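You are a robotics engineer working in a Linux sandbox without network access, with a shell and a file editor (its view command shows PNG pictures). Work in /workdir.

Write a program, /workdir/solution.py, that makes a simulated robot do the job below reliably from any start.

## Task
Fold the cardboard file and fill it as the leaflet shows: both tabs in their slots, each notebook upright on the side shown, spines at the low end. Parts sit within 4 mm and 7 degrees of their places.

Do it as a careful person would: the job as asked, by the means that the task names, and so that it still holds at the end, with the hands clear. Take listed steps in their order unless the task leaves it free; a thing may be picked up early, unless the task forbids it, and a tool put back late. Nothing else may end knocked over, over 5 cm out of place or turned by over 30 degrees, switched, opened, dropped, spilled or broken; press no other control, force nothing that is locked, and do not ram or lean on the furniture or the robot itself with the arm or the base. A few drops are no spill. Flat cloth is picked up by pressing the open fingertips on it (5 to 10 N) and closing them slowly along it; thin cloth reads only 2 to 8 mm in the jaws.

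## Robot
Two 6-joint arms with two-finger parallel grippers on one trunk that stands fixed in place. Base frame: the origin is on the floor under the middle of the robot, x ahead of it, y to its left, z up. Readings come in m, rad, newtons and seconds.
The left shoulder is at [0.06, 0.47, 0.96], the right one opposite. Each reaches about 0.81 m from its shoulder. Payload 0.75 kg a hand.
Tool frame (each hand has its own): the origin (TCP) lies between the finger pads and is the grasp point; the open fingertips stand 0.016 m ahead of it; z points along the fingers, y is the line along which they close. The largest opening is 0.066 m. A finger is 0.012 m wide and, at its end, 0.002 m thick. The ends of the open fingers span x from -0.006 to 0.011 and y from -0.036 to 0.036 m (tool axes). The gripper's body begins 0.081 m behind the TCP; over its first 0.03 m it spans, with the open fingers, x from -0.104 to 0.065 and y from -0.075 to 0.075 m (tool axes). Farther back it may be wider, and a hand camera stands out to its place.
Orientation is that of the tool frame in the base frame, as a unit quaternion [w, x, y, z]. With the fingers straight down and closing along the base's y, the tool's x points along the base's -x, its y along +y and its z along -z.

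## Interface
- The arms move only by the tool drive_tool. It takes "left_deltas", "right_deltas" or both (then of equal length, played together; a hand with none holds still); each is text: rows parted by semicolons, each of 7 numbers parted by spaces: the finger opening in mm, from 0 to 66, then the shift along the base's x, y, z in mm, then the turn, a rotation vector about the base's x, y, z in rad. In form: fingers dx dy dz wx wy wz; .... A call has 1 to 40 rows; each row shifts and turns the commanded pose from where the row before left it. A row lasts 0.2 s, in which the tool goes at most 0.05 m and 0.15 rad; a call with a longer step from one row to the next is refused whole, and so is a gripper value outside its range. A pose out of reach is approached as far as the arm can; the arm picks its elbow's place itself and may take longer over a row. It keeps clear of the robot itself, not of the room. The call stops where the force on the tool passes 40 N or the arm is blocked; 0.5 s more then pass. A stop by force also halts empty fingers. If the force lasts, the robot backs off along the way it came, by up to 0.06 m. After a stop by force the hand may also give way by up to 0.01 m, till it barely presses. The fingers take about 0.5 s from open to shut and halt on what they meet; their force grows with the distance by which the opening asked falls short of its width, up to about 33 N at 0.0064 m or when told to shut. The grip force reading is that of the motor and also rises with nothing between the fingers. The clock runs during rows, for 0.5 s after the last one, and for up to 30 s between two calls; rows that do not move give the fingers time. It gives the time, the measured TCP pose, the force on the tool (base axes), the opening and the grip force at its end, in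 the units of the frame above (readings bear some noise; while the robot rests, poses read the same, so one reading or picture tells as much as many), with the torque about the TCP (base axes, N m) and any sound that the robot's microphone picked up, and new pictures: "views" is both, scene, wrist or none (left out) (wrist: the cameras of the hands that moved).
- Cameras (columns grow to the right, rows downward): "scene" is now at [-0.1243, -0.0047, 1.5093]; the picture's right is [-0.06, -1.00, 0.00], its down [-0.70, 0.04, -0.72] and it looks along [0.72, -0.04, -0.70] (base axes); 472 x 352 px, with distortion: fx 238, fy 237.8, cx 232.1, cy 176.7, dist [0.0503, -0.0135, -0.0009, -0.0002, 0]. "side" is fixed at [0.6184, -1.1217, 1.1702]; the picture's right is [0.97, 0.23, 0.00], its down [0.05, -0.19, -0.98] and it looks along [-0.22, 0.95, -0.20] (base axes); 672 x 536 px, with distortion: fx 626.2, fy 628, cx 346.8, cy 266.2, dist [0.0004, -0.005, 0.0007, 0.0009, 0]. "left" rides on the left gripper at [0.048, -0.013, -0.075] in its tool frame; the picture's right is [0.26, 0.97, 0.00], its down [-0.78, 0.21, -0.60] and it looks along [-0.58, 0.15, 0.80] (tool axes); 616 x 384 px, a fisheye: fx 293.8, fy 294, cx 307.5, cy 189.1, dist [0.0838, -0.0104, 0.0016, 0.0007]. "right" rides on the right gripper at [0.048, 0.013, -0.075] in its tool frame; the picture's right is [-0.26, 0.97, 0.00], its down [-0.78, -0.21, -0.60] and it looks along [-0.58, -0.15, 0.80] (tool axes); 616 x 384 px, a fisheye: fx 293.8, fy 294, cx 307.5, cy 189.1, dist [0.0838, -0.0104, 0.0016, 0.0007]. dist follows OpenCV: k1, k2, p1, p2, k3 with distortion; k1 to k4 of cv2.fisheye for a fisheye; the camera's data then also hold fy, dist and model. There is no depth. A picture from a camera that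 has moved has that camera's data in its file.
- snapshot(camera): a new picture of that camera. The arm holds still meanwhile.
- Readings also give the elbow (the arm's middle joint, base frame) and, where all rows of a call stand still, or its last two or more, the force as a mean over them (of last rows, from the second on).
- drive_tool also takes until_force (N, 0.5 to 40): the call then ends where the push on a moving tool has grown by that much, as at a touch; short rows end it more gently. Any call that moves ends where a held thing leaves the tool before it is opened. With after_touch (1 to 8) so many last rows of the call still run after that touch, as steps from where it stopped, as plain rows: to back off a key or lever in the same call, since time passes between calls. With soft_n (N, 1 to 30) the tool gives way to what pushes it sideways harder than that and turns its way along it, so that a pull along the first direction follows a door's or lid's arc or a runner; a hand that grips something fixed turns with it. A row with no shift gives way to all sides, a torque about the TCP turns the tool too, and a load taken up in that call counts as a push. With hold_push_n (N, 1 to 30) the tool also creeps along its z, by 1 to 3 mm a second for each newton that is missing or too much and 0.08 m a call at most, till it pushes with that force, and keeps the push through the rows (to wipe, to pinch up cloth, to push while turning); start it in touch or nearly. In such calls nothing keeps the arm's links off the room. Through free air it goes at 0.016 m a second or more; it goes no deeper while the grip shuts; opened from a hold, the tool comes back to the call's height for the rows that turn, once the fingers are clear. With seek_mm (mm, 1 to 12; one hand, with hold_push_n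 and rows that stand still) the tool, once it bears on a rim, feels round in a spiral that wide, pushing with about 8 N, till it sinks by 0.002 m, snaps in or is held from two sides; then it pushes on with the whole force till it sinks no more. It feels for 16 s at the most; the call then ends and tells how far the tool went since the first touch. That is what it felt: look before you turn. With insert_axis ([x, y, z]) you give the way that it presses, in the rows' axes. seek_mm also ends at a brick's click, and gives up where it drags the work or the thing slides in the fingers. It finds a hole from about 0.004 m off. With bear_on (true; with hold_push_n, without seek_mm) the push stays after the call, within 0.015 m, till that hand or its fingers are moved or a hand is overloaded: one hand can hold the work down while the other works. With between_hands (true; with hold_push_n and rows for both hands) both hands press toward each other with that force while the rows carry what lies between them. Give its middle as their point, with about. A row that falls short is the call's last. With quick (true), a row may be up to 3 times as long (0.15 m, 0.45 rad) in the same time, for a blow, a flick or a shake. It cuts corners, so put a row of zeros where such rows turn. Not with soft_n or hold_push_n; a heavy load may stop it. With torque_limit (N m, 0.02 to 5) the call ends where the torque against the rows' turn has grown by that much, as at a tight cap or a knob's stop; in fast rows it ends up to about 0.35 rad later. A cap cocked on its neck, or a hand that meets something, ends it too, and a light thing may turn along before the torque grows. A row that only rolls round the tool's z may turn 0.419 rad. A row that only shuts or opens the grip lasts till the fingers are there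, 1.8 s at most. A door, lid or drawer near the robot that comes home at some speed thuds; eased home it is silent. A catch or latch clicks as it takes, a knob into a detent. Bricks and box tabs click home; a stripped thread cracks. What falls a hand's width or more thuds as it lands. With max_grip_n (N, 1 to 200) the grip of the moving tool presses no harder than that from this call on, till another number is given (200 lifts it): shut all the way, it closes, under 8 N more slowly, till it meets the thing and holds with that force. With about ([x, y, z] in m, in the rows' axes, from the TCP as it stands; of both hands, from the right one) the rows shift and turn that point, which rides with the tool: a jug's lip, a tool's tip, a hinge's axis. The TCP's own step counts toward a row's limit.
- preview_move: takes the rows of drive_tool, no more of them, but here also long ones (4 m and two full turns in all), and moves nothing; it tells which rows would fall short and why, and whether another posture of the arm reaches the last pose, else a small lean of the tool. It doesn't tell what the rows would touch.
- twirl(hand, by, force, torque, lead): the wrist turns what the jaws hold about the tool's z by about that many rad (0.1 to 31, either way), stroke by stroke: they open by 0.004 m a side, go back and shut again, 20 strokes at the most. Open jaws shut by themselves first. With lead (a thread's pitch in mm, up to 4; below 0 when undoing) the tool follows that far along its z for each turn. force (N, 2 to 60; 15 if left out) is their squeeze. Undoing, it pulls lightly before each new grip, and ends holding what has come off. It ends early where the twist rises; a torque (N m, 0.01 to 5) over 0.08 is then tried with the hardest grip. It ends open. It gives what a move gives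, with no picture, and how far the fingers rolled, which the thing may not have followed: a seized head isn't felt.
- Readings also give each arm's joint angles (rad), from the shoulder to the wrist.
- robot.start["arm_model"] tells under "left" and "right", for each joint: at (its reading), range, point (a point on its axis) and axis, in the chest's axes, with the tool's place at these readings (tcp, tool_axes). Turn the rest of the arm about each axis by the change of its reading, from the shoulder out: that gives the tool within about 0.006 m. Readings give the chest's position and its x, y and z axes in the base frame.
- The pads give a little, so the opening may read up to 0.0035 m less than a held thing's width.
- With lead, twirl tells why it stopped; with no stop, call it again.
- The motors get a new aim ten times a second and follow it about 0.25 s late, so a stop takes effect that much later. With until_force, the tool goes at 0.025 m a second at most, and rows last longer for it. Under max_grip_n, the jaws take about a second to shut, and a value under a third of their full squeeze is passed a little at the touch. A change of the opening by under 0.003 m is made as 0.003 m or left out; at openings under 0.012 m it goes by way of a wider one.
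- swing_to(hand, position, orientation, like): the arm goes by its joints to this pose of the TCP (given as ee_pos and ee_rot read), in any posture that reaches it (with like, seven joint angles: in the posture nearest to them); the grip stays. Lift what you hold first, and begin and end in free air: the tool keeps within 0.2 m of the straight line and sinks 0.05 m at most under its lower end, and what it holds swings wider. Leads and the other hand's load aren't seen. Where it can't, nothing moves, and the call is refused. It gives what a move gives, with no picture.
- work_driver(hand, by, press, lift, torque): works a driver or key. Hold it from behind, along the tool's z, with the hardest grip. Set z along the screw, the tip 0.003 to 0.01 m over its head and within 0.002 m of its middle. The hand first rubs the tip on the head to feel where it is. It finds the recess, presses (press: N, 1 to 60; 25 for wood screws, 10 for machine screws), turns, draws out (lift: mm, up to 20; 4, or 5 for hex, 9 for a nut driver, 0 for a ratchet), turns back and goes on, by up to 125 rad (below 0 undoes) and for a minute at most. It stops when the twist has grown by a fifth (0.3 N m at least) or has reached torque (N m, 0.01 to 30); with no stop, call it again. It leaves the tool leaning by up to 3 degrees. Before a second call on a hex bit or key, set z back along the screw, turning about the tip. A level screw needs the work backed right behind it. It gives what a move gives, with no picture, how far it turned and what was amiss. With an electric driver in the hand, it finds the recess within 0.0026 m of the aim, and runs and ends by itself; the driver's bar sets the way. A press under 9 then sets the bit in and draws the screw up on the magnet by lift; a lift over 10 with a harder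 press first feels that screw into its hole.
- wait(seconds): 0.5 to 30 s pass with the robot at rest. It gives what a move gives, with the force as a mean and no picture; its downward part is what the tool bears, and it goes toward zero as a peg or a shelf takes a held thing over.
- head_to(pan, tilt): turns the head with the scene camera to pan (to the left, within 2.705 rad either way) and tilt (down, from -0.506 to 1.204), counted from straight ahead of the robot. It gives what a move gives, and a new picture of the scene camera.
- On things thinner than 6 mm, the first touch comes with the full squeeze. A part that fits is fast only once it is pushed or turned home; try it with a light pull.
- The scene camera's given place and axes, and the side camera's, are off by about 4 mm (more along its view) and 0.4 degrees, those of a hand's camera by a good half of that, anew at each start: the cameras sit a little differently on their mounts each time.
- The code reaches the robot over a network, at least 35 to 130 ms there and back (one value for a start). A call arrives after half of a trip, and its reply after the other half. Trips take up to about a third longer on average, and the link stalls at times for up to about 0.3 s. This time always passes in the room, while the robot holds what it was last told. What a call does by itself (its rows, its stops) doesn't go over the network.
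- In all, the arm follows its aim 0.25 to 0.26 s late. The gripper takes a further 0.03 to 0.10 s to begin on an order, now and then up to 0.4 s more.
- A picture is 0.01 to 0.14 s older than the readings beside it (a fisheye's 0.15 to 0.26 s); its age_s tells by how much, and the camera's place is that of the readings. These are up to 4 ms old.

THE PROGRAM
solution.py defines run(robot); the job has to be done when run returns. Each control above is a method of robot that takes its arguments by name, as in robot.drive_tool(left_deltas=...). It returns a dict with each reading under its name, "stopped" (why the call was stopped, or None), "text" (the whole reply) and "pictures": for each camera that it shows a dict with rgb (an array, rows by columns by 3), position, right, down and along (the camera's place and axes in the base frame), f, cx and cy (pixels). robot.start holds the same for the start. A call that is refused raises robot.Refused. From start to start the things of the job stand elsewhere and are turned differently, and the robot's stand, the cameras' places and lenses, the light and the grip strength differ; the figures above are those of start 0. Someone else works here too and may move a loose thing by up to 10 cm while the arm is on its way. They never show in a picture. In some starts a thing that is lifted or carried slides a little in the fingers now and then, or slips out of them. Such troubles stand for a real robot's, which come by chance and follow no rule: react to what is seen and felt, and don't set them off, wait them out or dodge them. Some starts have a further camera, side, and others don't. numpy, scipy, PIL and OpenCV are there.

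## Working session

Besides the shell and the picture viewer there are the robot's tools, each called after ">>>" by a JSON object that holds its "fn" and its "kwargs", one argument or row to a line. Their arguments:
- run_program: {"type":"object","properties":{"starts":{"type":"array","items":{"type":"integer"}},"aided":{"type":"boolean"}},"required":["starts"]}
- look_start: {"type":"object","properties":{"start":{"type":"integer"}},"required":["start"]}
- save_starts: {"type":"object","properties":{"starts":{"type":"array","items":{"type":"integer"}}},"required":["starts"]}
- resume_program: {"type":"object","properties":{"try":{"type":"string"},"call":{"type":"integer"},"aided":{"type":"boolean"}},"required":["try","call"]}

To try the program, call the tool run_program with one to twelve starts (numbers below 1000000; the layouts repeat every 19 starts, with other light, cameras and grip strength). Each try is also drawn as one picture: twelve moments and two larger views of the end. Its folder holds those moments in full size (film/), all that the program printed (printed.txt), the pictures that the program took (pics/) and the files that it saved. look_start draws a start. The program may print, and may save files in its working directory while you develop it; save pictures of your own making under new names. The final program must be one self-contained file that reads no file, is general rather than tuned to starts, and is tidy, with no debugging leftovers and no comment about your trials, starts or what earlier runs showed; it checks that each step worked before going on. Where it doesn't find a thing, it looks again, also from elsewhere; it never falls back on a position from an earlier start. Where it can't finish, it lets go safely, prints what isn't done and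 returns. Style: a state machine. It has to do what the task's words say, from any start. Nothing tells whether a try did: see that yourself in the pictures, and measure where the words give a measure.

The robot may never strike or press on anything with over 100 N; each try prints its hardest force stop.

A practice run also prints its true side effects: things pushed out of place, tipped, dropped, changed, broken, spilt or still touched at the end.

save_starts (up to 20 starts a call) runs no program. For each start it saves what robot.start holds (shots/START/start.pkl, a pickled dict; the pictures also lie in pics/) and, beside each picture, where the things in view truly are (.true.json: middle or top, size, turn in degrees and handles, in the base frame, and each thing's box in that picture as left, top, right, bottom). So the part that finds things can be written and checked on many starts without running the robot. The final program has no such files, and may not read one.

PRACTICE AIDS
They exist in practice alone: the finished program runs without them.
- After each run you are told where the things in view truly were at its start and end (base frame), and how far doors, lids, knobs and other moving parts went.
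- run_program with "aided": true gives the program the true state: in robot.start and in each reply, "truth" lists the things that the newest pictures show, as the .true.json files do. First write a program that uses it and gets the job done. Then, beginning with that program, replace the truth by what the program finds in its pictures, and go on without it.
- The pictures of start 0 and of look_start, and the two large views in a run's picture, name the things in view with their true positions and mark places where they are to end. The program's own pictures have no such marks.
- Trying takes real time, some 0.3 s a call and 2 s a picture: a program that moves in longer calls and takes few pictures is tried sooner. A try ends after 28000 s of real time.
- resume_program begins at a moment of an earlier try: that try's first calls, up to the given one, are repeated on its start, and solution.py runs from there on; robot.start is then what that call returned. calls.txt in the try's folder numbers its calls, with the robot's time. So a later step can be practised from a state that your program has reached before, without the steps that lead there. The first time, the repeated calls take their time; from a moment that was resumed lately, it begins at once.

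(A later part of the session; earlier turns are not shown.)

```bash
cd /workdir; cat dev/g5.py | head -30; cat src/55_arm.py
```

```text
from ds import *
run,a,b=sys.argv[1],int(sys.argv[2]),int(sys.argv[3]); F=None
with open('/workdir/runs/'+run.replace('_','_start')+'/trace.pkl','rb') as f:
    while True:
        try: d=pickle.load(f)
        except Exception: break
        if a<=d['n']<=b and d['side']=='right':
            if F is None: F=on_table(d['state'][:3]); R0=None
            T=inverse(F)@d['tip']; G=inverse(F)@d['target']
            if R0 is None: R0=G
            print(d['n'],'/'.join(d['fn']),d['rows'],'T',tenths(G[:3,3]),'tip',tenths(T[:3,3]),'rot',tenths(np.degrees(turn_between(G,T))),'w%.0f'%d['width'],'F',ints(np.array(d['force'])@F[:3,:3]))

# ------------------------------------------------------------------ an arm

WIDE, FULL = 66, 200
# The joints are soft and stick. What each falls short of its aim, in rad:
SAG = np.array([0, 2.9, 2, 10, 8, 0]) * 1e-3        # per N m of the arm's weight
GIVE = np.array([2.3, 2.9, 2, 10, 8, 0]) * 1e-3     # per N m of a push
STICK = np.array([3, 8, 9.5, 5, 6.5, 4.5]) * 1e-3   # against the way it turns
BIND = np.array([0, 1.2, 0, 0, 0, 0]) * 1e-3        # the same, per N m
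PARKED = np.array([0, *bend(300, 340), 0, np.pi - 0.4 - sum(bend(300, 340)), 0])


def raised(side, joints, height=1200):
    """The same posture with the wrist high above everything."""
    wrist = chain(side, joints)[2][3] - SHOULDER[side]
    high = joints.copy()
    high[1:3] = bend(np.clip(np.hypot(*wrist[:2]), 250, 450), max(height - SHOULDER[side][2], min(wrist[2], 370)))
    pitch = joints[4] + np.cos(joints[3]) * (joints - high)[1:3].sum()
    high[4] = np.clip(pitch, LOWEST[4] + 0.15, HIGHEST[4] - 0.15)
    return high


class Arm:
    """Takes the fingertips to poses in the base frame, aiming ahead by what the joints fall short."""

    def __init__(self, robot, side, room):
        self.robot, self.side, self.room = robot, side, room
        self.reach, self.reply, self.partner = Reach(side), robot.start, None
        picture = robot.start['pictures'][side]
        self.mount = inverse(self.read_pose()) @ camera_place(picture)
        self.lens = View(picture, self.mount, free_of_fingers(side))
        self.opening, self.push, self.load, self.clicks = WIDE, np.zeros(3), 0, 0
        self.settle()

    def call(self, control, **arguments):
        self.reply = getattr(self.robot, control)(**arguments)
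        self.clicks += len(re.findall(r'heard:.*click', self.reply['text']))

    def read(self, name):
        return self.reply[f'{self.side}_{name}']

    def read_pose(self):
        return pose(Rotation.from_quat(np.roll(self.read('ee_rot'), -1)).as_matrix(), 1000 * np.array(self.read('ee_pos')))

    @property
    def joints(self):
        q = np.delete(self.read('joint angles'), 2)
        slopes, miss = jacobian(self.side, q), (self.read_pose() - forward(self.side, q))[:3, 3]
        return q + np.linalg.solve(slopes.T @ slopes + 2e4 * np.eye(6), slopes.T @ miss)

    @property
    def tip(self):
        return self.reach.tip(self.joints)

    @property
    def target(self):
        return self.reach.tip(self.goal)

    @property
    def width(self):
        return 1000 * self.read('opening')

    def camera(self, joints, errors=None):
        reach = self.reach if errors is None else Reach(self.side, errors)
        return reach.tip(joints) @ inverse(TIP) @ self.mount @ twist(reach.errors[12:])

    def boxes(self, tip):
        """Boxes round the fingers, the hand and the links, with the fingertips at some pose."""
        _, axes, points = chain(self.side, self.nearest(tip))
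        boxes = [(tip @ shift(z=-48), np.array([18, 45, 50])), (tip @ shift(-22, 0, -165), np.array([92, 80, 72]))]
        for a, b in ((points[1], points[2]), (points[2], points[3])):
            boxes.append((hand((a + b) / 2, b - a, axes[1]), np.array([45, 45, np.linalg.norm(b - a) / 2 + 45])))
        return boxes

    def nearest(self, tip):
        both = self.reach.joints(tip)
        return both[abs(both - self.goal).sum(1).argmin()]

    def settle(self):
        self.goal, self.way, self.bias = self.joints, np.zeros(6), np.zeros(6)
        self.aim = forward(self.side, self.lead())

    def relax(self):
        """Aim so that the hand neither pushes nor moves."""
        aim, self.load = self.aim, 0
        self.settle()
        self.aim = aim
        self.move(self.target)

    def lead(self):
        torque = jacobian(self.side, self.goal).T / 1000
        weight, push = weight_torque(self.side, self.goal) - self.load * torque @ Z, torque @ self.push
        pushed = 0.6 * np.clip(push / 3, -1, 1)
        way = pushed + (1 - abs(pushed)) * self.way
        return self.goal + self.bias - SAG * weight + GIVE * push + way * (STICK + BIND * abs(weight + push))

    def row(self, tip, opening):
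        joints = self.nearest(tip)
        self.way = np.clip(self.way + (joints - self.goal) / 0.0015, -1, 1)
        self.goal, self.opening = joints, min(opening, WIDE)
        led = forward(self.side, self.lead())
        way, turn = led[:3, 3] - self.aim[:3, 3], turn_between(self.aim, led)
        part = 1 / max(1, np.linalg.norm(way) / 49, np.linalg.norm(turn) / 0.148)
        self.aim = pose(rotation(part * turn) @ self.aim[:3, :3], self.aim[:3, 3] + part * way)
        return '%.1f %.3f %.3f %.3f %.6f %.6f %.6f' % (self.opening, *part * way, *part * turn)

    def drive(self, rows, **options):
        self.call('drive_tool', **{f'{self.side}_deltas': '; '.join(rows)}, **options)
        stopped, short = self.reply['stopped'], 'out of reach' in self.reply['text']
        arrived = not stopped and not (short and np.linalg.norm((self.tip - self.target)[:3, 3]) > 12)
        if stopped or short:
            self.settle()
        return arrived

    def move(self, *tips, opening=None, step=20, angle=0.1, **options):
        """Go through these poses; false if something is in the way."""
        plan, start = [], self.target
        for tip, width in zip(tips, np.broadcast_to(self.opening if opening is None else opening, len(tips))):
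            plan += [(between, width) for between in fill_in(start, [tip], step, angle)]
            start = tip
        while plan:
            if self.drive([self.row(*part) for part in plan[:40]], **options):
                plan = plan[40:]
            elif 'left the tool' in self.reply['text'] and not self.load:
                row = re.search(r'stopped in row (\d+)', self.reply['text'])
                plan = plan[int(row[1]) if row else 40:]
            else:
                return False
        return True

    def trim(self, before):
        """From now on aim off by what the joints fall short; those at rest since before may have to be turned back."""
        miss = self.goal - self.joints
        way = self.way * np.where(miss * np.sign(self.way) < -0.001, 0.4, 1) + miss / STICK
        self.way = np.where(abs(self.goal - before) < 0.003, np.clip(way, -1, 1), self.way)
        self.bias = np.clip(self.bias + miss * (abs(self.way) == 1), -0.02, 0.02)

    def grip(self, opening, force=None, **options):
        self.opening = min(opening, WIDE)
        self.drive([f'{self.opening:.1f} 0 0 0 0 0 0'], **options, **({'max_grip_n': force} if force else {}))

    def press(self, newtons):
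        """Lean on what is under the fingertips."""
        tip, before = self.target, self.way
        torque = jacobian(self.side, self.goal).T @ (-newtons * Z) / 1000
        after = np.where(abs(GIVE * torque) > 0.001, np.sign(torque), before)
        rows = []
        for t in (0.25, 0.5, 0.75, 1):
            self.push, self.way = -t * newtons * Z, before + t * (after - before)
            rows.append(self.row(tip, self.opening))
        self.drive(rows)

    def loosen(self):
        self.push = np.zeros(3)
        self.move(shift(z=5) @ self.target, opening=self.width + 8)

    def pause(self, seconds):
        self.call('wait', seconds=seconds)

    def swing(self, joints, halvings=3):
        start = self.joints
        self.goal, self.way, self.bias = joints, np.clip((joints - start) / 0.01, -1, 1), np.zeros(6)
        led = np.clip(self.lead(), LOWEST, HIGHEST)
        self.aim = forward(self.side, led)
        try:
            self.call('swing_to', hand=self.side, position=(self.aim[:3, 3] / 1000).tolist(), like=np.insert(led, 2, 0).tolist(),
                      orientation=np.roll(Rotation.from_matrix(self.aim[:3, :3]).as_quat(), 1).tolist())
        except self.robot.Refused as refusal:
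            self.settle()
            if not halvings:
                raise Trouble(f'the {self.side} arm may not swing there: {refusal}') from refusal
            self.swing((start + joints) / 2, halvings - 1)
            self.swing(joints, halvings - 1)
        if self.reply['stopped']:
            self.partner.reply = self.reply
            self.partner.settle()
            self.settle()
            if halvings:
                self.swing(start, 0)
            raise Trouble(f'the {self.side} arm was stopped on its way')

    def balls(self, postures):
        """Balls round the open hand and the forearm, for each of some postures."""
        tips = np.array([self.reach.tip(joints) for joints in postures])
        forearm = SHOULDER[self.side] + np.linspace(*self.reach.elbow_and_wrist(tips), 6, axis=1)
        centres = np.hstack([carry(tips, OPEN_HAND[:, :3]), forearm])
        return np.insert(centres, 3, np.r_[OPEN_HAND[:, 3], [45] * 6], 2)

    def gaps(self, stops):
        """How near the arm comes to anything as it swings through some postures, and its balls on the way."""
        balls = self.balls(np.vstack([np.linspace(a, b, 16) for a, b in zip(stops, stops[1:])]))
        other_arm = ball_gaps(balls, self.partner.balls([self.partner.goal])[0]).min(-1)
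        return np.minimum(self.room.distance(balls[..., :3]) - balls[..., 3], other_arm).min(1), balls

    def slack(self, stops):
        """By how much the arm keeps farther from everything than it should, swinging on through these postures."""
        gaps, balls = self.gaps([self.goal, *stops])
        near_ends = [gaps[i] - 3 + 0.15 * np.linalg.norm(balls - balls[i], axis=-1).max(1) for i in (0, -1)]
        return (gaps - np.minimum(np.minimum(*near_ends), 55)).min()

    def travel(self, joints):
        """Go to these joint angles by the shortest way that is clear."""
        rise, descend = raised(self.side, self.goal), raised(self.side, joints)
        both = self.reach.joints(shift(z=90) @ self.reach.tip(joints))
        over = np.clip(both[abs(both - joints).sum(1).argmin()], LOWEST + 0.05, HIGHEST - 0.05)
        routes = [[*leave, *arrive, joints] for leave in ([], [rise]) for arrive in ([], [over], [descend], [descend, over])]
        for stop in max([*routes, [PARKED, joints]], key=lambda stops: min(self.slack(stops), 0) - 0.5 * len(stops)):
            self.swing(stop)

    def park(self):
        for stop in (raised(self.side, self.goal, 1300), PARKED):
            if abs(stop - self.goal).max() > 0.05:
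                self.swing(stop)

    def look(self):
        """A picture of the hand's camera; the fingers must be wide open."""
        self.grip(WIDE, views='wrist')
        return View(self.reply['pictures'][self.side], self.camera(self.joints), self.lens.usable)
```

```bash
cd /workdir; ls src dev | head -120; wc -l src/*.py; ls runs | tail -20
```

```text
dev:
S.pkl
S_old.pkl
__pycache__
a.png
an1.py
an2.py
an3.py
an4.py
b1.py
bk.py
blank.py
bot.py
build.py
c1.py
c2.py
cal1.pkl
cal1.py
cal2.py
cal3.py
cal4.py
cal5.py
cal6.py
ds.py
e.py
e1.py
ed.py
edit.py
f1.py
f2.py
f3.py
f4.py
f5.py
f6.py
f7.py
ff.py
fit0.py
g1.py
g2.py
g3.py
g4.py
g5.py
gap1.py
geo.py
h1.py
leaf.py
leaf2.py
lib.py
ls.py
m_left0.png
m_left1.png
m_scene0.png
m_scene1.png
m_side0.png
m_side1.png
nb.py
nb2.py
o
ops.py
ops2.py
ops_old.py
p1.py
p1.txt
p2.txt
pf.py
pj.py
pk.py
pl1.py
pl2.py
pl3.py
pl4.py
plan.py
rk.py
rp.py
sh.py
show.py
sm.sh
sol.py
spy.py
src_072
src_077
src_081
src_082
src_083
src_086
src_086b
src_088
src_090
src_091
src_092
src_093
src_095
st.py
t1.py
t2.py
t3.py
tb.py
tf.py
th.py
top.py
tr.py
tr2.py
ts.py
vb.py
vb2.py
vf.py
views.py
virtual_wrapper.py
vs.py
vv.py
w1.py
wrapper.py
x.py
x1.py

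src:
10_base.py
20_kin.py
30_card.py
40_view.py
   132 src/10_base.py
    63 src/20_kin.py
   187 src/30_card.py
   202 src/40_view.py
   112 src/45_fit.py
   156 src/50_room.py
   218 src/55_arm.py
   110 src/57_cal.py
   405 src/60_moves.py
   173 src/65_books.py
   149 src/68_survey.py
   135 src/70_plan.py
   131 src/75_eyes.py
   316 src/80_job.py
  2489 total
091_start243
091_start244
091_start247
092_start213
092_start244
092_start247
092_start250
093_start0
094_start244
094_start247
094_start248
094_start256
095_start211
095_start233
095_start234
095_start235
096_start236
096_start238
096_start239
096_start240
```

```bash
cd /workdir; cat src/65_books.py src/68_survey.py
```

```text
# ---------------------------------------------------------- the notebooks
# A notebook's frame: the origin under its middle, x from the spine to the fore-edge.

# Its weight in N; its redness and yellowness; the mix of red, green and blue in which it stands out; where it stands in
# the rack and where it ends in the file; how deep it is gripped; the grips, by the fingers' lean and their place along
# its top; how far to the second side of its place it comes over the file and goes down; and the gates it may come
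# through: so far behind its place and so high.
Book = namedtuple('Book', 'name size weight tint mix slot place depth grips aside gates')
BOOKS = (Book('orange', np.array([150, 22, 185]), 4.8, (0.4, 0.4), (0.85, 0, -1.1), shift(0, 36, 10), shift(0, -14.5, CARD),
              30, ((0, 0), (15, 3), (30, 2), (75, -16), (88, -14), (60, -22)), (7, 7), ((0, 160),)),
         Book('green', np.array([155, 24, 210]), 6.1, (-0.2, 0.2), (-2.3, 2.3, -0.45), shift(0, -36, 10), shift(0, 14, CARD),
              21, ((0, 0), (15, 3), (30, 5), (45, 5), (60, 3), (72, 0), (82, -5)), (12, -3), ((0, 212), (185, 156))))


def filed_before(book):
    return BOOKS[:[other.name for other in BOOKS].index(book.name)]


def standing(frame, size):
    return frame @ shift(z=size[2] / 2), size / 2


def outline_of(size):
    return grid(np.linspace(-0.5, 0.5, 7), (-0.5, 0.5), (0, 1)) * size


FILE_BOXES = [standing(shift(x), np.array([length, 68, height])) for x, length, height in ((0, 198, 72), (25, 148, 97), (55, 88, 126))]


def book_hold(book, lean, x):
    depth = book.depth if lean < 70 else book.depth - 4
    return hand((x, 0, book.size[2] - depth), (cs(lean)[1], 0, -cs(lean)[0]), Y)


def hover(tip):
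    return up(back(tip, 75), 45)


def way_in(book, gate):
    """From the gate to the mouth of the file, and down to its floor; as frames from the notebook's place."""
    over, down = book.aside
    return pose(origin=[(-gate[0], over, gate[1]), (0, over, 154), (0, down, 152), (0, down, 108), (0, down, 66), (0, 0, 44)])


def way_out(draw, turn):
    """Up from where a notebook stands, as 6 frames from there.

    Far out the shoulder cannot raise it: so it may first be drawn back along the rack, and swung in about the wrist.
    """
    swung = shift(-draw) @ hinge((-210, 0, 0), Z, turn)
    return [HERE, shift(z=8), shift(-draw, 0, 8), *[up(swung, height) for height in (8, 76, 140)]]


WAYS_OUT = np.array([way_out(*way) for way in ((0, 0), (60, 0), (110, 0), (160, 0), (170, 35))])


def book_route(book, frame, places, gate, way):
    """A notebook's frames on the way to each place: 6 to lift it; 6 across to the gate; then in."""
    out = frame @ WAYS_OUT[way]
    start, height = spot_of(out[-1]), out[-1, 2, 3] - TABLE
    down = places[:, None] @ way_in(book, gate)
    t = np.linspace(1 / 6, 5 / 6, 5)[:, None]
    across = on_table(start + spot_way(start, spot_of(down[:, 0]))[:, None] * t)
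    across = across @ pose(origin=Z * (height + np.minimum(2 * t, 1) * (gate[1] - height)))
    return np.concatenate([np.broadcast_to(out, (len(places), 6, 4, 4)), across, down, places[:, None]], 1)


def misplaced(book, frame, state):
    """How far a notebook is from its place; a degree counts as half a millimetre."""
    middle = shift(z=book.size[2] / 2)
    off = untwist(inverse(on_table(state[:3]) @ book.place @ middle) @ frame @ middle)
    return max(np.hypot(*off[:2]), np.degrees(np.linalg.norm(off[3:])) / 2)


class Load:
    """A notebook in a hand, and the way by which it came."""

    def __init__(self, arm, book, frame):
        self.arm, self.book, self.trail = arm, book, [frame]
        self.seen_at(frame)

    def seen_at(self, frame):
        self.hold = inverse(frame) @ self.arm.tip

    @property
    def frame(self):
        return self.arm.tip @ inverse(self.hold)

    @property
    def held(self):
        return abs(self.arm.width + 1.5 - self.book.size[1]) < 4

    @property
    def lag(self):
        """How far the hand has stayed above where it was sent."""
        return (self.arm.tip - self.arm.target)[2, 3]

    def can_follow(self, frames, room):
        path = np.array(fill_in(self.frame, frames, 40, 0.2)) @ self.hold
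        return self.arm.reach.margins(path[None], room, 0.05)[0].max() > 0.04

    def take(self):
        self.arm.grip(0, FULL)
        if not self.held:
            raise Trouble(f'the fingers missed the {self.book.name} notebook')
        self.arm.load = self.book.weight

    def reach(self, frame, step):
        """Take the notebook to a frame; false if it meets something or comes to rest on it."""
        arrived = self.arm.move(frame @ self.hold, step=step, angle=0.07)
        if not self.held:
            raise Trouble(f'the {self.book.name} notebook slipped from the fingers')
        return arrived and self.lag < 7

    def lower(self, *frames):
        """The same in short steps, each corrected by what the one before fell short."""
        for frame in fill_in(self.frame, frames, 14, 1):
            start = self.arm.goal
            if not self.reach(frame, 5):
                return False
            self.arm.trim(start)
        return True

    def bring(self, *frames, step=16):
        for frame in frames:
            if not self.reach(frame, step):
                raise Trouble(f'the {self.book.name} notebook met something')
            self.trail.append(frame)

    def shift_to(self, frame):
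        """Lift the notebook a little, and bring it down to just over a frame nearby."""
        self.reach(up(self.frame, 14), 3)
        self.lower(*[up(frame, height) for height in (14, 9, 4)])

    def set_down(self, frame):
        """Go down until the notebook stands, hand its weight over, and open the fingers a little."""
        for depth in (0, 3, 6, 9):
            if not self.reach(up(frame, -depth), 3) or self.lag > 3:
                break
        if self.lag - depth > 9:
            raise Trouble(f'the {self.book.name} notebook does not go down')
        self.arm.relax()
        self.arm.grip(self.book.size[1] + 10)

    def retreat(self, room, suits):
        """Go back with the notebook to a free spot that suits it, or else to where it came from."""
        outline, others = outline_of(self.book.size), room.without(self.book.name)
        while len(self.trail) > 2:
            here = self.trail.pop()
            self.reach(here, 8)
            spots = spot_of(here) + grid((0, -50, 50, -100, 100), (0, -50, 50, -100, 100), [0])
            for low in on_table(spots[others.holds(outline, spots, 30) & (here[2, 3] > TABLE + 130)]):
                path = np.array(fill_in(here, [here, up(low, here[2, 3] - TABLE), up(low, 4)], 40, 1))
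                if others.distance(carry(path, outline) + 25 * Z).min() > 15 and self.can_follow(path, others) and suits(low):
                    self.bring(*path, step=8)
                    return low
        return self.trail[0]

    def leave(self, room, suits):
        """Take the hand away, having put down what it still holds."""
        if self.held:
            frame = self.retreat(room, suits)
            room.put(self.book, frame)
            self.set_down(frame)
        elif self.arm.load:
            height = self.trail[0][2, 3] - TABLE if len(self.trail) < 5 else 0
            room.put(self.book, up(on_table(spot_of(self.frame)), height))
        self.arm.load = 0
        self.arm.grip(self.book.size[1] + 12)
        self.arm.move(up(self.arm.target, self.book.depth + 30), step=6)
        self.arm.grip(WIDE)



# ---------------------------------------- finding notebooks and surroundings

def colour_of(book, view):
    return np.clip(4 * np.minimum(view.redness / book.tint[0], view.yellowness / book.tint[1]) - 3.5, 0, 1)


def book_patches(book):
    """Coloured patches of a notebook in the rack: their middles, and normals as long as their areas."""
    x, y, z = book.size * (0.5, 0.5, 1)
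    faces = [(grid([-x], (-y / 2, y / 2), np.arange(8, 100, 17)), -17 * y * X)]
    faces += [(grid(np.linspace(-x, x, 13)[1::2], [s * y], np.linspace(64, z, 9)[1::2]), s * x * (z - 64) / 12 * Y) for s in (-1, 1)]
    middles = np.vstack([points for points, _ in faces])
    return carry(book.slot, middles), np.vstack([np.broadcast_to(normal, points.shape) for points, normal in faces])


def book_outline(book, frame, eye):
    """The edges of the cover against the pages, the elastic and what lies behind, and of the elastic on the pages."""
    x, y, z = book.size * (0.5, 0.5, 1)
    frame = frame @ shift(0.5)
    seen_from = carry(inverse(frame), eye)
    s, pages, elastic = np.sign(seen_from[1]), y - 2, ((x - 27.3, X), (x - 20.1, -X))
    sight = unit((seen_from[0] + x, seen_from[1], 0))
    round_spine = s * np.array([-sight[1], sight[0], 0])
    spine = np.array([4 - x, np.copysign(y - 4, round_spine[1]), 0]) + 4 * round_spine
    borders = ((7 - x, x - 27), (x - 20, x - 1))
    lines = [(spine, spine + z * Z, round_spine), *[((a, s * pages, z), (b, s * pages, z), Z - s * Y) for a, b in borders]]
    if seen_from[2] > z + 40:
        lines += [((a, -s * pages, z - 2), (b, -s * pages, z - 2), s * Y) for a, b in borders]
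        lines += [((at, -pages, z - 0.5), (at, pages, z - 0.5), -out) for at, out in (*elastic, (7 - x, -X))]
    aslant = (abs(seen_from[1]) - y) / np.linalg.norm(seen_from - z / 2 * Z)
    if aslant > 0.12:
        fore = np.array([x - 1, s * (pages if seen_from[0] > x else y), 0])
        lines += [(fore, fore + z * Z, X - s * Y), ((-x, s * y, 0), (x, s * y, 0), -Z)]
    if aslant > 0.25:
        lines += [((at, s * y, 0), (at, s * y, z), out) for at, out in elastic]
    return straight_edges(lines, frame, eye, 3.5)


def book_view(view, book, boxes):
    """A view in which the notebook's cover stands out, also where the sun bleaches it."""
    cover = view.rgb @ np.float32(book.mix) / 255
    cover += np.maximum(view.rgb.max(2) / 255 - 0.7, 0) * np.clip(6 * cover + 0.3, 0, 1)
    return view.seeing(gaussian_filter(cover, 0.6)).but(boxes=boxes)


def sight_rack(books, view, spot, reach, turn):
    """Where the rack stands, by the notebooks in it; and how much of their colour bears out that spot and the one given."""
    def merit(spots, _=None):
        frames, total = on_table(spots), 0
        for (middles, normals), own in zip(map(book_patches, books), colours):
            points = carry(frames, middles)
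            areas = np.maximum((carry(pose(frames[:, :3, :3]), normals) * unit(view.eye - points)).sum(-1), 0)
            own, any_colour = (view.read(image, view.project(points)) for image in (own, sum(colours)))
            total += (areas * (own - 0.3 * (1 - any_colour))).sum(1)
        return total / 1000

    def outline(eye):
        return Contour(*map(np.concatenate, zip(*[book_outline(book, rough @ book.slot, eye) for book in books])))

    colours = [colour_of(book, view) for book in books]
    rough = on_table(search_spots(merit, spot, reach, turn)[0])
    boxes = [standing(rough, RACK), *[standing(rough @ book.slot, book.size) for book in books]]
    best = match_outline([view.seeing(-0.4 * view.blue).but(boxes=boxes)], outline, spot_of(rough), 24, 12)[0]
    return best, *merit(np.array([best, spot]))


def fit_book(views, book, frame):
    """The frame of a notebook that stands near the one given."""
    spot, lift, middle = spot_of(frame), shift(z=frame[2, 3] - TABLE), shift(z=book.size[2] / 2)
    matched = match_outline(views, partial(book_outline, book, on_table(spot) @ lift), spot, 32, 12)[0]
    fits = [snap(views, partial(book_outline, book, start), start @ middle, freedom((6, 6, 0.3), (0.1, 0.1, 4)))
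            for start in on_table(np.array([spot, matched])) @ lift]
    return max(fits, key=lambda fit: len(fit[1]))[0] @ inverse(middle)


def fit_held_book(views, book, frame):
    """The same for a notebook that may have sunk in the fingers, or turned in them."""
    grip = shift(z=book.size[2] - book.depth)
    slips = pose(origin=grid(np.arange(-20, 21, 4), np.arange(-4, 5, 4), np.arange(-20, 9, 4)))
    slips = (frame @ grip @ slips[:, None] @ hinge((0, 0, 0), Y, np.arange(-20, 21, 2))).reshape(-1, 4, 4) @ inverse(frame @ grip)
    merit = sum(view.evidence(view.trace(book_outline, book, frame).only(slice(None, None, 2)), slips, 3.5).sum(1) for view in views)
    frame = slips[merit.argmax()] @ frame
    return snap(views, partial(book_outline, book, frame), frame @ grip, freedom((6, 3, 4), (0.5, 4, 0.7)))[0] @ inverse(grip)


def book_shown(views, book, frame):
    """The share of a notebook's outline that is there, and how firmly that places it along and across."""
    _, slopes, share = snap(views, partial(book_outline, book, frame), frame, freedom(0.01, 0.01), (3,))
    return share, (slopes[:, :2] ** 2).sum(0).min()


def find_blank(views):
    """The state of the flat blank."""
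    flat = np.r_[450, 150, np.zeros(13)]
    spot = match_outline(views[:1], partial(contour, flat), flat[:3], 400, 180)[0]
    spot = refine(views, np.r_[spot, flat[3:]], RIGID, (3, 2))[0][:3]
    if borne_out(views, np.r_[spot, flat[3:]]) < 0.7:
        raise Trouble('the flat blank is not in sight')
    return np.r_[spot, flat[3:]]


def sight_leaflet(views, spot, reach, turn):
    """Where the middle of the leaflet's lower edge is, and the share of its outline that the pictures bear out."""
    def outline(spot, eye):
        corners = np.array([(-1, 0, -1), (1, 0, -1), (1, 0, 1), (-1, 0, 1)]) * LEAFLET_HALF
        lines = [(a, b, a + b) for a, b in zip(corners, np.roll(corners, 1, 0))]
        return straight_edges(lines, on_table(spot) @ LEAFLET, eye, 8)

    views = [view.seeing(2 * view.light - 1.5 * view.warmth) for view in views]
    spot = match_outline(views, partial(outline, spot), spot, reach, turn)[0]
    frame, _, share = snap(views, partial(outline, spot), on_table(spot), freedom((15, 15, 0.1), (0.1, 0.1, 4)), (3, 2))
    return spot_of(frame), share


def best_rectangle(points, worth, frame):
    """The most worth that a rectangle can take in which is square to a frame and open to its y; and a box over it."""
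    x, y = carry(inverse(frame), points)[:, :2].T
    widths, depths = np.arange(-900, 901, 10), np.arange(-300, 701, 10)
    sums = np.pad(np.histogram2d(-y, x, (depths, widths), weights=worth)[0], (1, 0)).cumsum(0).cumsum(1)
    gains = np.triu(sums[:, None] - sums[:, :, None])
    near, a, b = np.unravel_index(gains.argmax(), gains.shape)
    middle = shift((widths[a] + widths[b]) / 2, (400 - depths[near]) / 2)
    return gains.max(), (frame @ middle, np.array([widths[b] - widths[a], 400 + depths[near], 2000]) / 2)


def map_table(room, views, state):
    """Note where the grey table is, and put a box round each cloth or bin that lies on it."""
    xs, ys = np.arange(100, 1000, 5), np.arange(-600, 800, 5)
    points = np.insert(grid(xs, ys), 2, TABLE, 1)
    blank = card_distance(state, points).min(1)
    grey, seen, cold = blank < 10, False, False
    for view in views:
        pixels = view.project(points)
        shown = view.shows(pixels) & view.but(boxes=room.without('mast').things.values()).sees(points)
        light, redness, yellowness = (view.read(image, pixels) for image in (view.light, view.redness, view.yellowness))
        dark = np.median(light[blank < 1]) - 1.1
        grey |= shown & (abs(redness) < 0.07) & (abs(yellowness) < 0.1) & (light > dark)
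        cold |= view.shows(pixels) & (redness < -0.2) & (yellowness < 0.12)
        seen |= shown
    worth = np.where(grey, 1, np.where(seen, -3, -0.05)) * (carry(inverse(on_table(room.leaflet)), points)[:, 1] < 0)
    fits = [best_rectangle(points, worth, on_table(room.leaflet + (0, 0, turn))) for turn in range(-20, 21)]
    room.table = max(fits, key=lambda fit: fit[0])[1]
    cold &= box_distance(points, *room.table) < 20
    parts, count = label(binary_opening(cold.reshape(len(xs), len(ys)), iterations=4))
    for i in range(count):
        middle, size, angle = cv2.minAreaRect(np.float32(points[parts.ravel() == i + 1, :2]))
        room.things['clutter', i] = on_table((*middle, angle)), np.r_[np.array(size) / 2 + 60, 60]
```

```bash
cd /workdir; cat src/75_eyes.py src/80_job.py
```

```text
# ----------------------------------------------------------------- looking

class Eyes:
    """Chooses where to look from, and tells what is there."""

    def __init__(self, robot, room):
        self.robot, self.room = robot, room
        self.chance = np.random.default_rng(0)

    def scene(self, *head):
        reply = self.robot.head_to(pan=head[0], tilt=head[1]) if head else self.robot.snapshot(camera='scene')
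        picture = reply['pictures']['scene']
        return View(picture, camera_place(picture)).balance(np.array([450, 150]))

    def survey(self, elsewhere):
        """Find everything on the table with the head's camera; gives the state of the blank."""
        aside = elsewhere * self.chance.uniform(-1, 1, 2) * (0.3, 0.12)
        views = [self.scene(*np.array([pan, 0.8]) + aside) for pan in (0.6, -0.35, 0.15)][::-1]
        state = find_blank(views)
        rack, merit, _ = sight_rack(BOOKS, views[0], np.array([550, 0, 0]), 416, 180)
        leaflet, share = sight_leaflet(views, np.array([650, 200, -90]), 352, 78)
        if merit < 1 or share < 0.5:
            raise Trouble(f'the {"rack" if merit < 1 else "leaflet"} is not in sight')
        self.room.put_rack(rack, BOOKS)
        self.room.put_leaflet(leaflet)
        map_table(self.room, views, state)
        return state

    def look_round(self):
        """Notice if the rack, with the notebooks that wait in it, or the leaflet has been moved."""
        view, waiting = self.scene(), [book for book in BOOKS if self.room.in_rack(book)]
        if waiting:
            rack, merit, before = sight_rack(waiting, view, self.room.rack, 112, 48)
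            if merit > max(1, 1.5 * before):
                self.room.put_rack(rack, waiting)
        leaflet, share = sight_leaflet([view], self.room.leaflet, 112, 42)
        if share > 0.8:
            self.room.put_leaflet(leaflet)

    def sight_book(self, book):
        """Notice if a notebook stands elsewhere than it is thought to, in the rack or on the table."""
        spot, merit, before = sight_rack([book], self.scene(), spot_of(self.room.books[book.name] @ inverse(book.slot)), 416, 180)
        if merit > max(0.5, 1.5 * before):
            frame = on_table(spot) @ book.slot
            in_rack = box_distance(frame[:3, 3], *self.room.things['rack']) < 0
            self.room.put(book, frame if in_rack else on_table(spot_of(frame)))

    def sight_file(self, state, reach, turn):
        """Where the head's camera sees the file in some shape, the rack aside."""
        view = self.scene()
        rack = view.project(carry(on_table(self.room.rack), outline_of(RACK)))
        cv2.fillConvexPoly(view.usable, cv2.convexHull(np.int32(rack)), 0)
        return match_outline([view], partial(contour, state), state[:3], reach, turn)[0]

    def in_the_way(self, arm, boxes=()):
        return [*boxes, *self.room.things.values(), *arm.partner.boxes(arm.partner.target)]

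    def places(self, arm, things, slopes, count, had, steep):
        """Joint angles for looking at some points; slopes tells what a view measures."""
        candidates = viewpoints(arm, self.room, things, (275, 400), self.chance, 60, steep)
        if len(candidates) < 12:
            candidates = np.vstack([candidates, viewpoints(arm, self.room, things, (400, 560), self.chance, 60, steep)])
        return most_telling(candidates, lambda joints: slopes(arm.lens.but(place=arm.camera(joints))), count, arm.goal, had)

    @staticmethod
    def look_from(arm, places):
        views = []
        for joints in places:
            arm.travel(joints)
            views.append(arm.look())
        return views

    def file_places(self, arm, state, focus, count, had, boxes):
        """Where to look at the file from, above all at some of its panels."""
        def slopes(view):
            edge = view.but(boxes=boxes).trace(contour, state)
            shown = view.shows(view.project(edge.points))
            in_focus = (shown * focus[edge.panel]).sum() / focus[EDGE_PANEL].sum()
            return (state_slopes(state, edge) / view.pixel_size(edge.points)[:, None])[shown] * (shown.sum() / (len(shown) + 1)) ** 2 * (0.1 + in_focus)

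        points = each(panel_frames(state)[EDGE_PANEL], EDGE_POINTS)
        stressed = np.resize(points[focus[EDGE_PANEL]][::7], (len(points) // 10, 3))
        return self.places(arm, np.vstack([points[::7], stressed]), slopes, count, had, 0.55 if self.room.reserved else 0.72)

    def find_file(self, arm, guesses, creases, boxes=(), earlier=()):
        """The file's state. Looks again while it is unclear, above all at some creases, or not as first guessed."""
        focus = np.array([name in creases or not creases for name in PANELS])
        watched = [0, 1, *[SLOT[name] for name in creases if name[0] not in ('top', 'inner')]]
        expected, aim, places, boxes = guesses[0], guesses[0], [], self.in_the_way(arm, boxes)
        views = [view.balance(aim[:2]).but(boxes=boxes) for view in earlier]
        for count in (2, 1, 1):
            more = self.file_places(arm, aim, focus, count, places, boxes)
            places += more
            views += [view.balance(aim[:2]).but(boxes=boxes) for view in self.look_from(arm, more)]
            state, doubt, share = fit_file(views, guesses, 24, 9)
            if share < 0.8:
                state, doubt, share = max((state, doubt, share), fit_file(views, guesses, 160, 60), key=lambda fit: fit[2])
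            surprising = any(fold.done(state) != fold.done(expected) for fold in FOLDS)
            if share > 0.87 and doubt[watched].max() < 3.5 and (len(places) > 2 or not surprising):
                break
            if share > 0.65:
                aim, guesses = state, [np.r_[state[:3], guess[3:]] for guess in guesses]
        if share < (0.68 if spot_distance(state[:3], expected[:3]) < 8 else 0.75):
            raise Lost('the file is not where it should be')
        return state

    @staticmethod
    def still_there(view, outline, frame):
        """Whether a view shows the outline of a thing about where it was."""
        fitting = snap([view], outline, frame, freedom((4, 4, 1), (0.1, 0.1, 1.5)), (9, 6, 4, 3))[1]
        return len(fitting) >= 0.4 * view.shows(view.project(view.trace(outline).points)).sum()

    def find_book(self, arm, book, frame, fit=fit_book):
        """The frame of a notebook that is about where it is thought to be, and the views that show it."""
        def slopes(view):
            edge = view.but(boxes=boxes).trace(book_outline, book, frame)
            shown = view.shows(view.project(edge.points))
            return view.slopes(edge, frame)[shown] * freedom(1, 0.3) * shown.sum() / (len(shown) + 10)

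        boxes, places, views = self.room.hiding(book) + arm.partner.boxes(arm.partner.target), [], []
        for count in (2, 1, 1):
            more = self.places(arm, carry(frame, outline_of(book.size)), slopes, count, places, 0.45)
            places += more
            views += self.look_from(arm, more)
            in_colour = [book_view(view, book, boxes) for view in views]
            found = fit(in_colour, book, frame)
            share, weight = book_shown(in_colour, book, found)
            if (share > 0.65 and weight > 15) or (len(views) == 4 and share > 0.5 and weight > 5):
                return found, views
        raise Trouble(f'the {book.name} notebook is not where it should be')

# ------------------------------------------------------------------ the job

def errand(step):
    return step.name if isinstance(step, Fold) else f'put the {step.name} notebook in its place'


class Job:
    """A state machine: each state is a method that does its part and gives the next state."""

    MOST_TRIES, MOST_TROUBLES = 6, 20

    def __init__(self, robot):
        self.robot, self.room = robot, Room()
        self.left, self.right = Arm(robot, 'left', self.room), Arm(robot, 'right', self.room)
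        self.left.partner, self.right.partner = self.right, self.left
        self.eyes, self.planner = Eyes(robot, self.room), Planner(self.room, self.left, self.right)
        self.working = self.holder = self.watcher = self.load = self.doubted = None
        self.calibrated = self.lost = False
        self.state = self.expected = None
        self.clicked, self.filed, self.folded_at = set(), {}, []
        self.tries, self.slides, self.troubles = Counter(), 0, 0

    def run(self, state):
        while state and self.troubles < self.MOST_TROUBLES + 4:
            try:
                state = state()
            except (Trouble, self.robot.Refused, np.linalg.LinAlgError) as trouble:
                print('Trouble:', trouble)
                self.troubles += 1
                state = partial(self.recover, trouble) if self.troubles <= self.MOST_TROUBLES else self.finish

    # ------------------------------------------------------------- states

    def survey(self):
        for arm in (self.left, self.right):
            arm.park()
        self.believe(self.eyes.survey(elsewhere=self.troubles > 0))
        return self.calibrate

    def calibrate(self):
        for arm, count, distances in ((self.left, 9, (280, 380)), (self.right, 6, (300, 500))):
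            calibrate(self.use(arm), self.room, self.state, self.eyes.chance, count, distances)
            self.use(None)
            if spot_distance(self.state[:3], self.eyes.sight_file(self.state, 112, 48)) > 12:
                raise Trouble('the blank was moved while it was measured')
        self.calibrated = True
        return self.inspect

    def search(self):
        self.use(None)
        sighted = np.r_[self.eyes.sight_file(self.expected, 320, 180), self.expected[3:]]
        self.room.file_states = [self.state, self.expected, sighted]
        return partial(self.inspect, sighted)

    def inspect(self, sighted=None):
        expected = self.expected if sighted is None else sighted
        guesses = [expected, np.r_[expected[:3], self.state[3:]], self.state]
        guesses += [altered(expected, fold.result) for e in (LOW, TALL) if latched(expected, e) and e not in self.clicked
                    for fold in FOLDS if fold.name == f'curl the {END_WORD[e]} wall']
        guesses = [guess for i, guess in enumerate(guesses) if all(abs(guess - other).max() > 3 for other in guesses[:i])]
        coming = [fold for fold in FOLDS if not fold.done(expected)][:1]
        creases = {name for name, slot in SLOT.items() if abs(expected - self.state)[slot] > 8}
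        creases |= {name for fold in coming for name in list(fold.result)[:1]}
        self.believe(self.eyes.find_file(self.use(self.left), guesses, creases))
        for book in self.filed.values():
            self.room.put(book, self.eyes.find_book(self.left, book, self.place(book))[0])
        self.eyes.look_round()
        return self.decide

    def decide(self):
        steps = [fold for fold in FOLDS if not fold.done(self.state) and not self.filed]
        steps += [book for book in list(self.filed.values())[-1:] if not self.in_place(book, 3.2) and self.tries[book.name] < 3]
        steps += [book for book in BOOKS if book.name not in self.filed]
        if not steps or self.tries[steps[0].name] >= self.MOST_TRIES:
            return self.finish
        step = steps[0]
        failures = [spot for name, spot in self.folded_at if name == step.name]
        stuck = sum(spot_distance(self.state[:3], spot) < 40 for spot in failures) > 1
        movable = self.slides < 3 and not self.filed
        if movable and (stuck or self.planner.best_ease(step, self.state, self.state[None, :3])[0] < EASY - 0.03):
            coming = [later for later in steps[:4] if later is not BOOKS[1]]
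            found = self.planner.relocation(coming, self.state, failures if stuck else [])
            if found:
                return partial(self.slide, *found)
        self.slides = 0
        self.tries[step.name] += 1
        return partial(self.fold if isinstance(step, Fold) else self.adjust if step.name in self.filed else self.fetch, step)

    def slide(self, arm, script):
        self.slides += 1
        self.expected = np.r_[spot_of(on_table(self.state[:3]) @ script.carried[-1]), self.state[3:]]
        self.perform(arm, script)
        return self.inspect

    def fold(self, fold):
        self.folded_at.append((fold.name, self.state[:3]))
        way = self.choose_way(fold)
        self.expected = altered(self.state, fold.result)
        clicks = self.left.clicks + self.right.clicks
        self.perform(*self.planner.ways(fold, self.state)[way])
        if self.left.clicks + self.right.clicks > clicks:
            self.clicked |= {e for e in (LOW, TALL) if ('inner', e) in fold.result and latched(self.expected, e)}
        return self.inspect

    def fetch(self, book):
        """Take a notebook from where it stands and carry it to a gate near the file."""
        if self.tries[book.name] > 1:
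            self.use(self.right)
            self.eyes.sight_book(book)
        frame = self.look_at(book)
        grip, gate, out = way = self.planner.ways_to_load(book)[self.choose_way(book)]
        self.take(book, grip, self.planner.book_margins(book, way, self.state[None, :3]))
        route = book_route(book, frame, self.place(book)[None], gate, out)[0]
        self.load.bring(*route[1:5], step=6)
        self.load.bring(*route[5:12])
        return partial(self.insert, book, way_in(book, gate))

    def insert(self, book, stops):
        """Lower the notebook into the file, while the other hand's camera watches."""
        load = self.load
        self.reserve(self.place(book) @ stops)
        self.watch(load.frame, fit_held_book)
        if not load.can_follow(self.place(book) @ stops, Room()):
            raise Trouble(f'the {book.name} notebook has turned too far in the fingers')
        load.bring(*self.place(book) @ stops[:3], step=8)
        self.room.put(book, self.place(book))
        for aside in (0, -2, 2, -4):
            self.watch(load.frame, fit_held_book)
            if load.lower(*self.place(book) @ shift(y=aside) @ stops[2:], up(self.place(book), 4)):
                return partial(self.seat, book)
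            load.reach(up(load.frame, stops[2][2, 3] + TABLE - load.frame[2, 3]), 6)
        raise Trouble(f'the {book.name} notebook does not go into the file')

    def adjust(self, book):
        """Take hold of a notebook that stands in the file but not in its place, and shift it there."""
        frame, place = self.look_at(book), self.place(book)
        route = np.array([frame, up(frame, 14), up(place, 14), place])
        margins = [self.planner.carry_margins(book, grip, route[None]) for grip in book.grips]
        best = int(np.argmax([min(each_one.max(), 0.3) for each_one in margins]))
        if margins[best].max() < BARELY:
            raise Trouble(f'no room to {errand(book)}')
        self.take(book, book.grips[best], margins[best])
        self.reserve(route)
        self.load.shift_to(place)
        return partial(self.seat, book)

    def seat(self, book):
        """Stand the notebook on the file's floor, and shift it until it is seen to be in its place."""
        load = self.load
        for corrections in range(5):
            load.set_down(self.place(book))
            self.watch(self.place(book), fit_book)
            if corrections == 4 or misplaced(book, load.frame, self.state) < 1.8 + 0.2 * corrections:
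                break
            load.take()
            load.shift_to(self.place(book))
        self.let_go()
        return self.inspect

    def recover(self, trouble):
        self.expected = self.state if self.load else self.expected
        self.let_go()
        if not self.calibrated:
            return self.survey
        self.lost = isinstance(trouble, Lost) and not self.lost
        return self.search if self.lost else self.inspect

    def finish(self):
        self.let_go()
        self.use(None)
        if self.state is None:
            print('Not done: nothing was folded or filled.')
            return
        undone = [fold for fold in FOLDS if not fold.done(self.state)] + [book for book in BOOKS if not self.in_place(book, 4)]
        print('Not done: ' + '; '.join(map(errand, undone)) + '.' if undone else 'The file is folded and filled.')

    # ------------------------------------------------------------ helpers

    def believe(self, state):
        for name, book in self.filed.items():
            self.room.put(book, on_table(state[:3]) @ inverse(on_table(self.state[:3])) @ self.room.books[name])
        self.state = self.expected = state
        self.room.file_states = [state]

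    def place(self, book):
        return on_table(self.state[:3]) @ book.place

    def in_place(self, book, within):
        return book.name in self.filed and misplaced(book, self.room.books[book.name], self.state) < within

    def confirm(self, view, outline, frame):
        """Make sure from the hand's camera that a thing has not been moved, unless it was just found there again."""
        doubted, self.doubted = self.doubted, None
        if (doubted is None or spot_distance(doubted, spot_of(frame)) > 5) and not self.eyes.still_there(view, outline, frame):
            self.expected, self.doubted = self.state, spot_of(frame)
            raise Trouble('what the hand came for does not look as it did')

    def look_at(self, book):
        """Measure a standing notebook with the camera of the hand that is to take it."""
        self.room.put(book, self.eyes.find_book(self.use(self.right), book, self.room.books[book.name])[0])
        return self.room.books[book.name]

    def take(self, book, grip, margins):
        """Grip a standing notebook, with the hand turned and the wrist bent in the way that has the widest margin."""
        arm, frame = self.right, self.room.books[book.name]
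        flip, posture, _ = np.unravel_index(margins.argmax(), margins.shape)
        tip = frame @ book_hold(book, *grip) @ (FLIP if flip else HERE)
        arm.travel(arm.reach.joints(hover(tip))[posture])
        self.confirm(book_view(arm.look(), book, self.room.hiding(book)), partial(book_outline, book, frame), frame)
        arm.grip(44, FULL)
        if not arm.move(tip, step=8):
            raise Trouble(f'the hand met something over the {book.name} notebook')
        self.load = Load(arm, book, frame)
        self.load.take()

    def reserve(self, frames):
        """Keep the watching arm out of the way that the notebook in the hand is to go."""
        load = self.load
        self.room.reserved = [box for frame in frames for box in (standing(frame, load.book.size), *load.arm.boxes(frame @ load.hold))]

    def watch(self, frame, fit):
        """Measure the notebook at the hand, and the file, with the other hand's camera."""
        load, self.watcher = self.load, self.load.arm.partner
        frame, views = self.eyes.find_book(self.watcher, load.book, frame, fit)
        load.seen_at(frame)
        self.believe(self.eyes.find_file(self.watcher, [self.state], (), [standing(frame, load.book.size)], views[-2:]))

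    def let_go(self):
        """Take the hands off whatever they are at. A notebook in the air is first stood somewhere."""
        arm, watcher, load = self.working, self.watcher, self.load
        self.watcher = None
        if watcher:
            watcher.travel(PARKED)
        self.room.reserved, self.load = [], None
        if load:
            load.leave(self.room, partial(self.planner.can_fetch, load.book, self.state))
            if misplaced(load.book, self.room.books[load.book.name], self.state) < 25:
                self.filed[load.book.name] = load.book
        elif arm:
            arm.push = np.zeros(3)
            arm.grip(WIDE)
            if self.room.distance(arm.tip[:3, 3]) < 50:
                arm.move(back(arm.tip, 40), up(back(arm.tip, 40), 40), step=10)
        self.release_hold()

    def use(self, arm):
        """Only one arm is over the table at a time."""
        if self.working not in (None, arm):
            self.working.park()
        self.working = arm
        return arm

    def choose_way(self, step):
        ease = self.planner.ease(step, self.state, self.state[None, :3])[:, 0]
        if ease.max() < BARELY:
            raise Trouble(f'no room to {errand(step)}')
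        worth = [min(e, 0.3) - 0.005 * way - 0.06 * self.tries[step.name, way] - 0.2 * (e < FAIR) - (e < BARELY) for way, e in enumerate(ease)]
        way = int(np.argmax(worth))
        self.tries[step.name, way] += 1
        return way

    def perform(self, arm, script):
        """Play a script on the file, while the other hand holds it if need be."""
        turned = self.approach(self.use(arm), script)
        view = arm.look().balance(self.state[:2]).but(boxes=self.eyes.in_the_way(arm))
        self.confirm(view, partial(contour, self.state), on_table(self.state[:3]))
        self.room.file_states = [self.state, self.expected]
        if script.holds:
            hold = script.holds[script.hold_margins(arm, self.state[None, :3]).argmax()]
            self.holder = arm.partner
            self.play(self.holder, hold, self.approach(self.holder, hold))
            if not CARD - 3.5 < self.holder.width < 4 * CARD:
                raise Trouble('the other hand missed the side')
        self.play(arm, script, turned)
        self.release_hold()
        arm.grip(WIDE)

    def approach(self, arm, script):
        """Go to where a script begins, in the posture that suits it best; gives the way round of the hand."""
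        margins = script.margins(arm, self.state[None, :3])[..., 0]
        flip, posture = np.unravel_index(margins.argmax(), margins.shape)
        turned = FLIP if flip else HERE
        arm.travel(arm.reach.joints(on_table(self.state[:3]) @ script.path()[0] @ turned)[posture])
        return turned

    def play(self, arm, script, turned):
        arm.grip(script[0][2]['opening'], FULL)
        halted = False
        for i, (action, args, options) in enumerate(script):
            if action == 'go_on_alone':
                self.release_hold()
                continue
            if action != 'move':
                getattr(arm, action)(*args)
                continue
            tips = on_table(self.state[:3]) @ np.array(args) @ turned
            first = np.linalg.norm((tips - arm.tip)[:, :3, 3], axis=1).argmin() if halted else 0
            opening = np.broadcast_to(arm.opening if options['opening'] is None else options['opening'], len(tips))[first:]
            halted = not arm.move(*tips[first:], **{**options, 'opening': opening})
            if halted and i < script.approach:
                raise Trouble('the hand met something on its way to the card')

    def release_hold(self):
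        arm, self.holder = self.holder, None
        if arm:
            arm.press(0)
            arm.grip(26)
            arm.move(back(arm.tip, 85))
            arm.grip(WIDE)
            arm.park()


def run(robot):
    job = Job(robot)
    job.run(job.survey)
```

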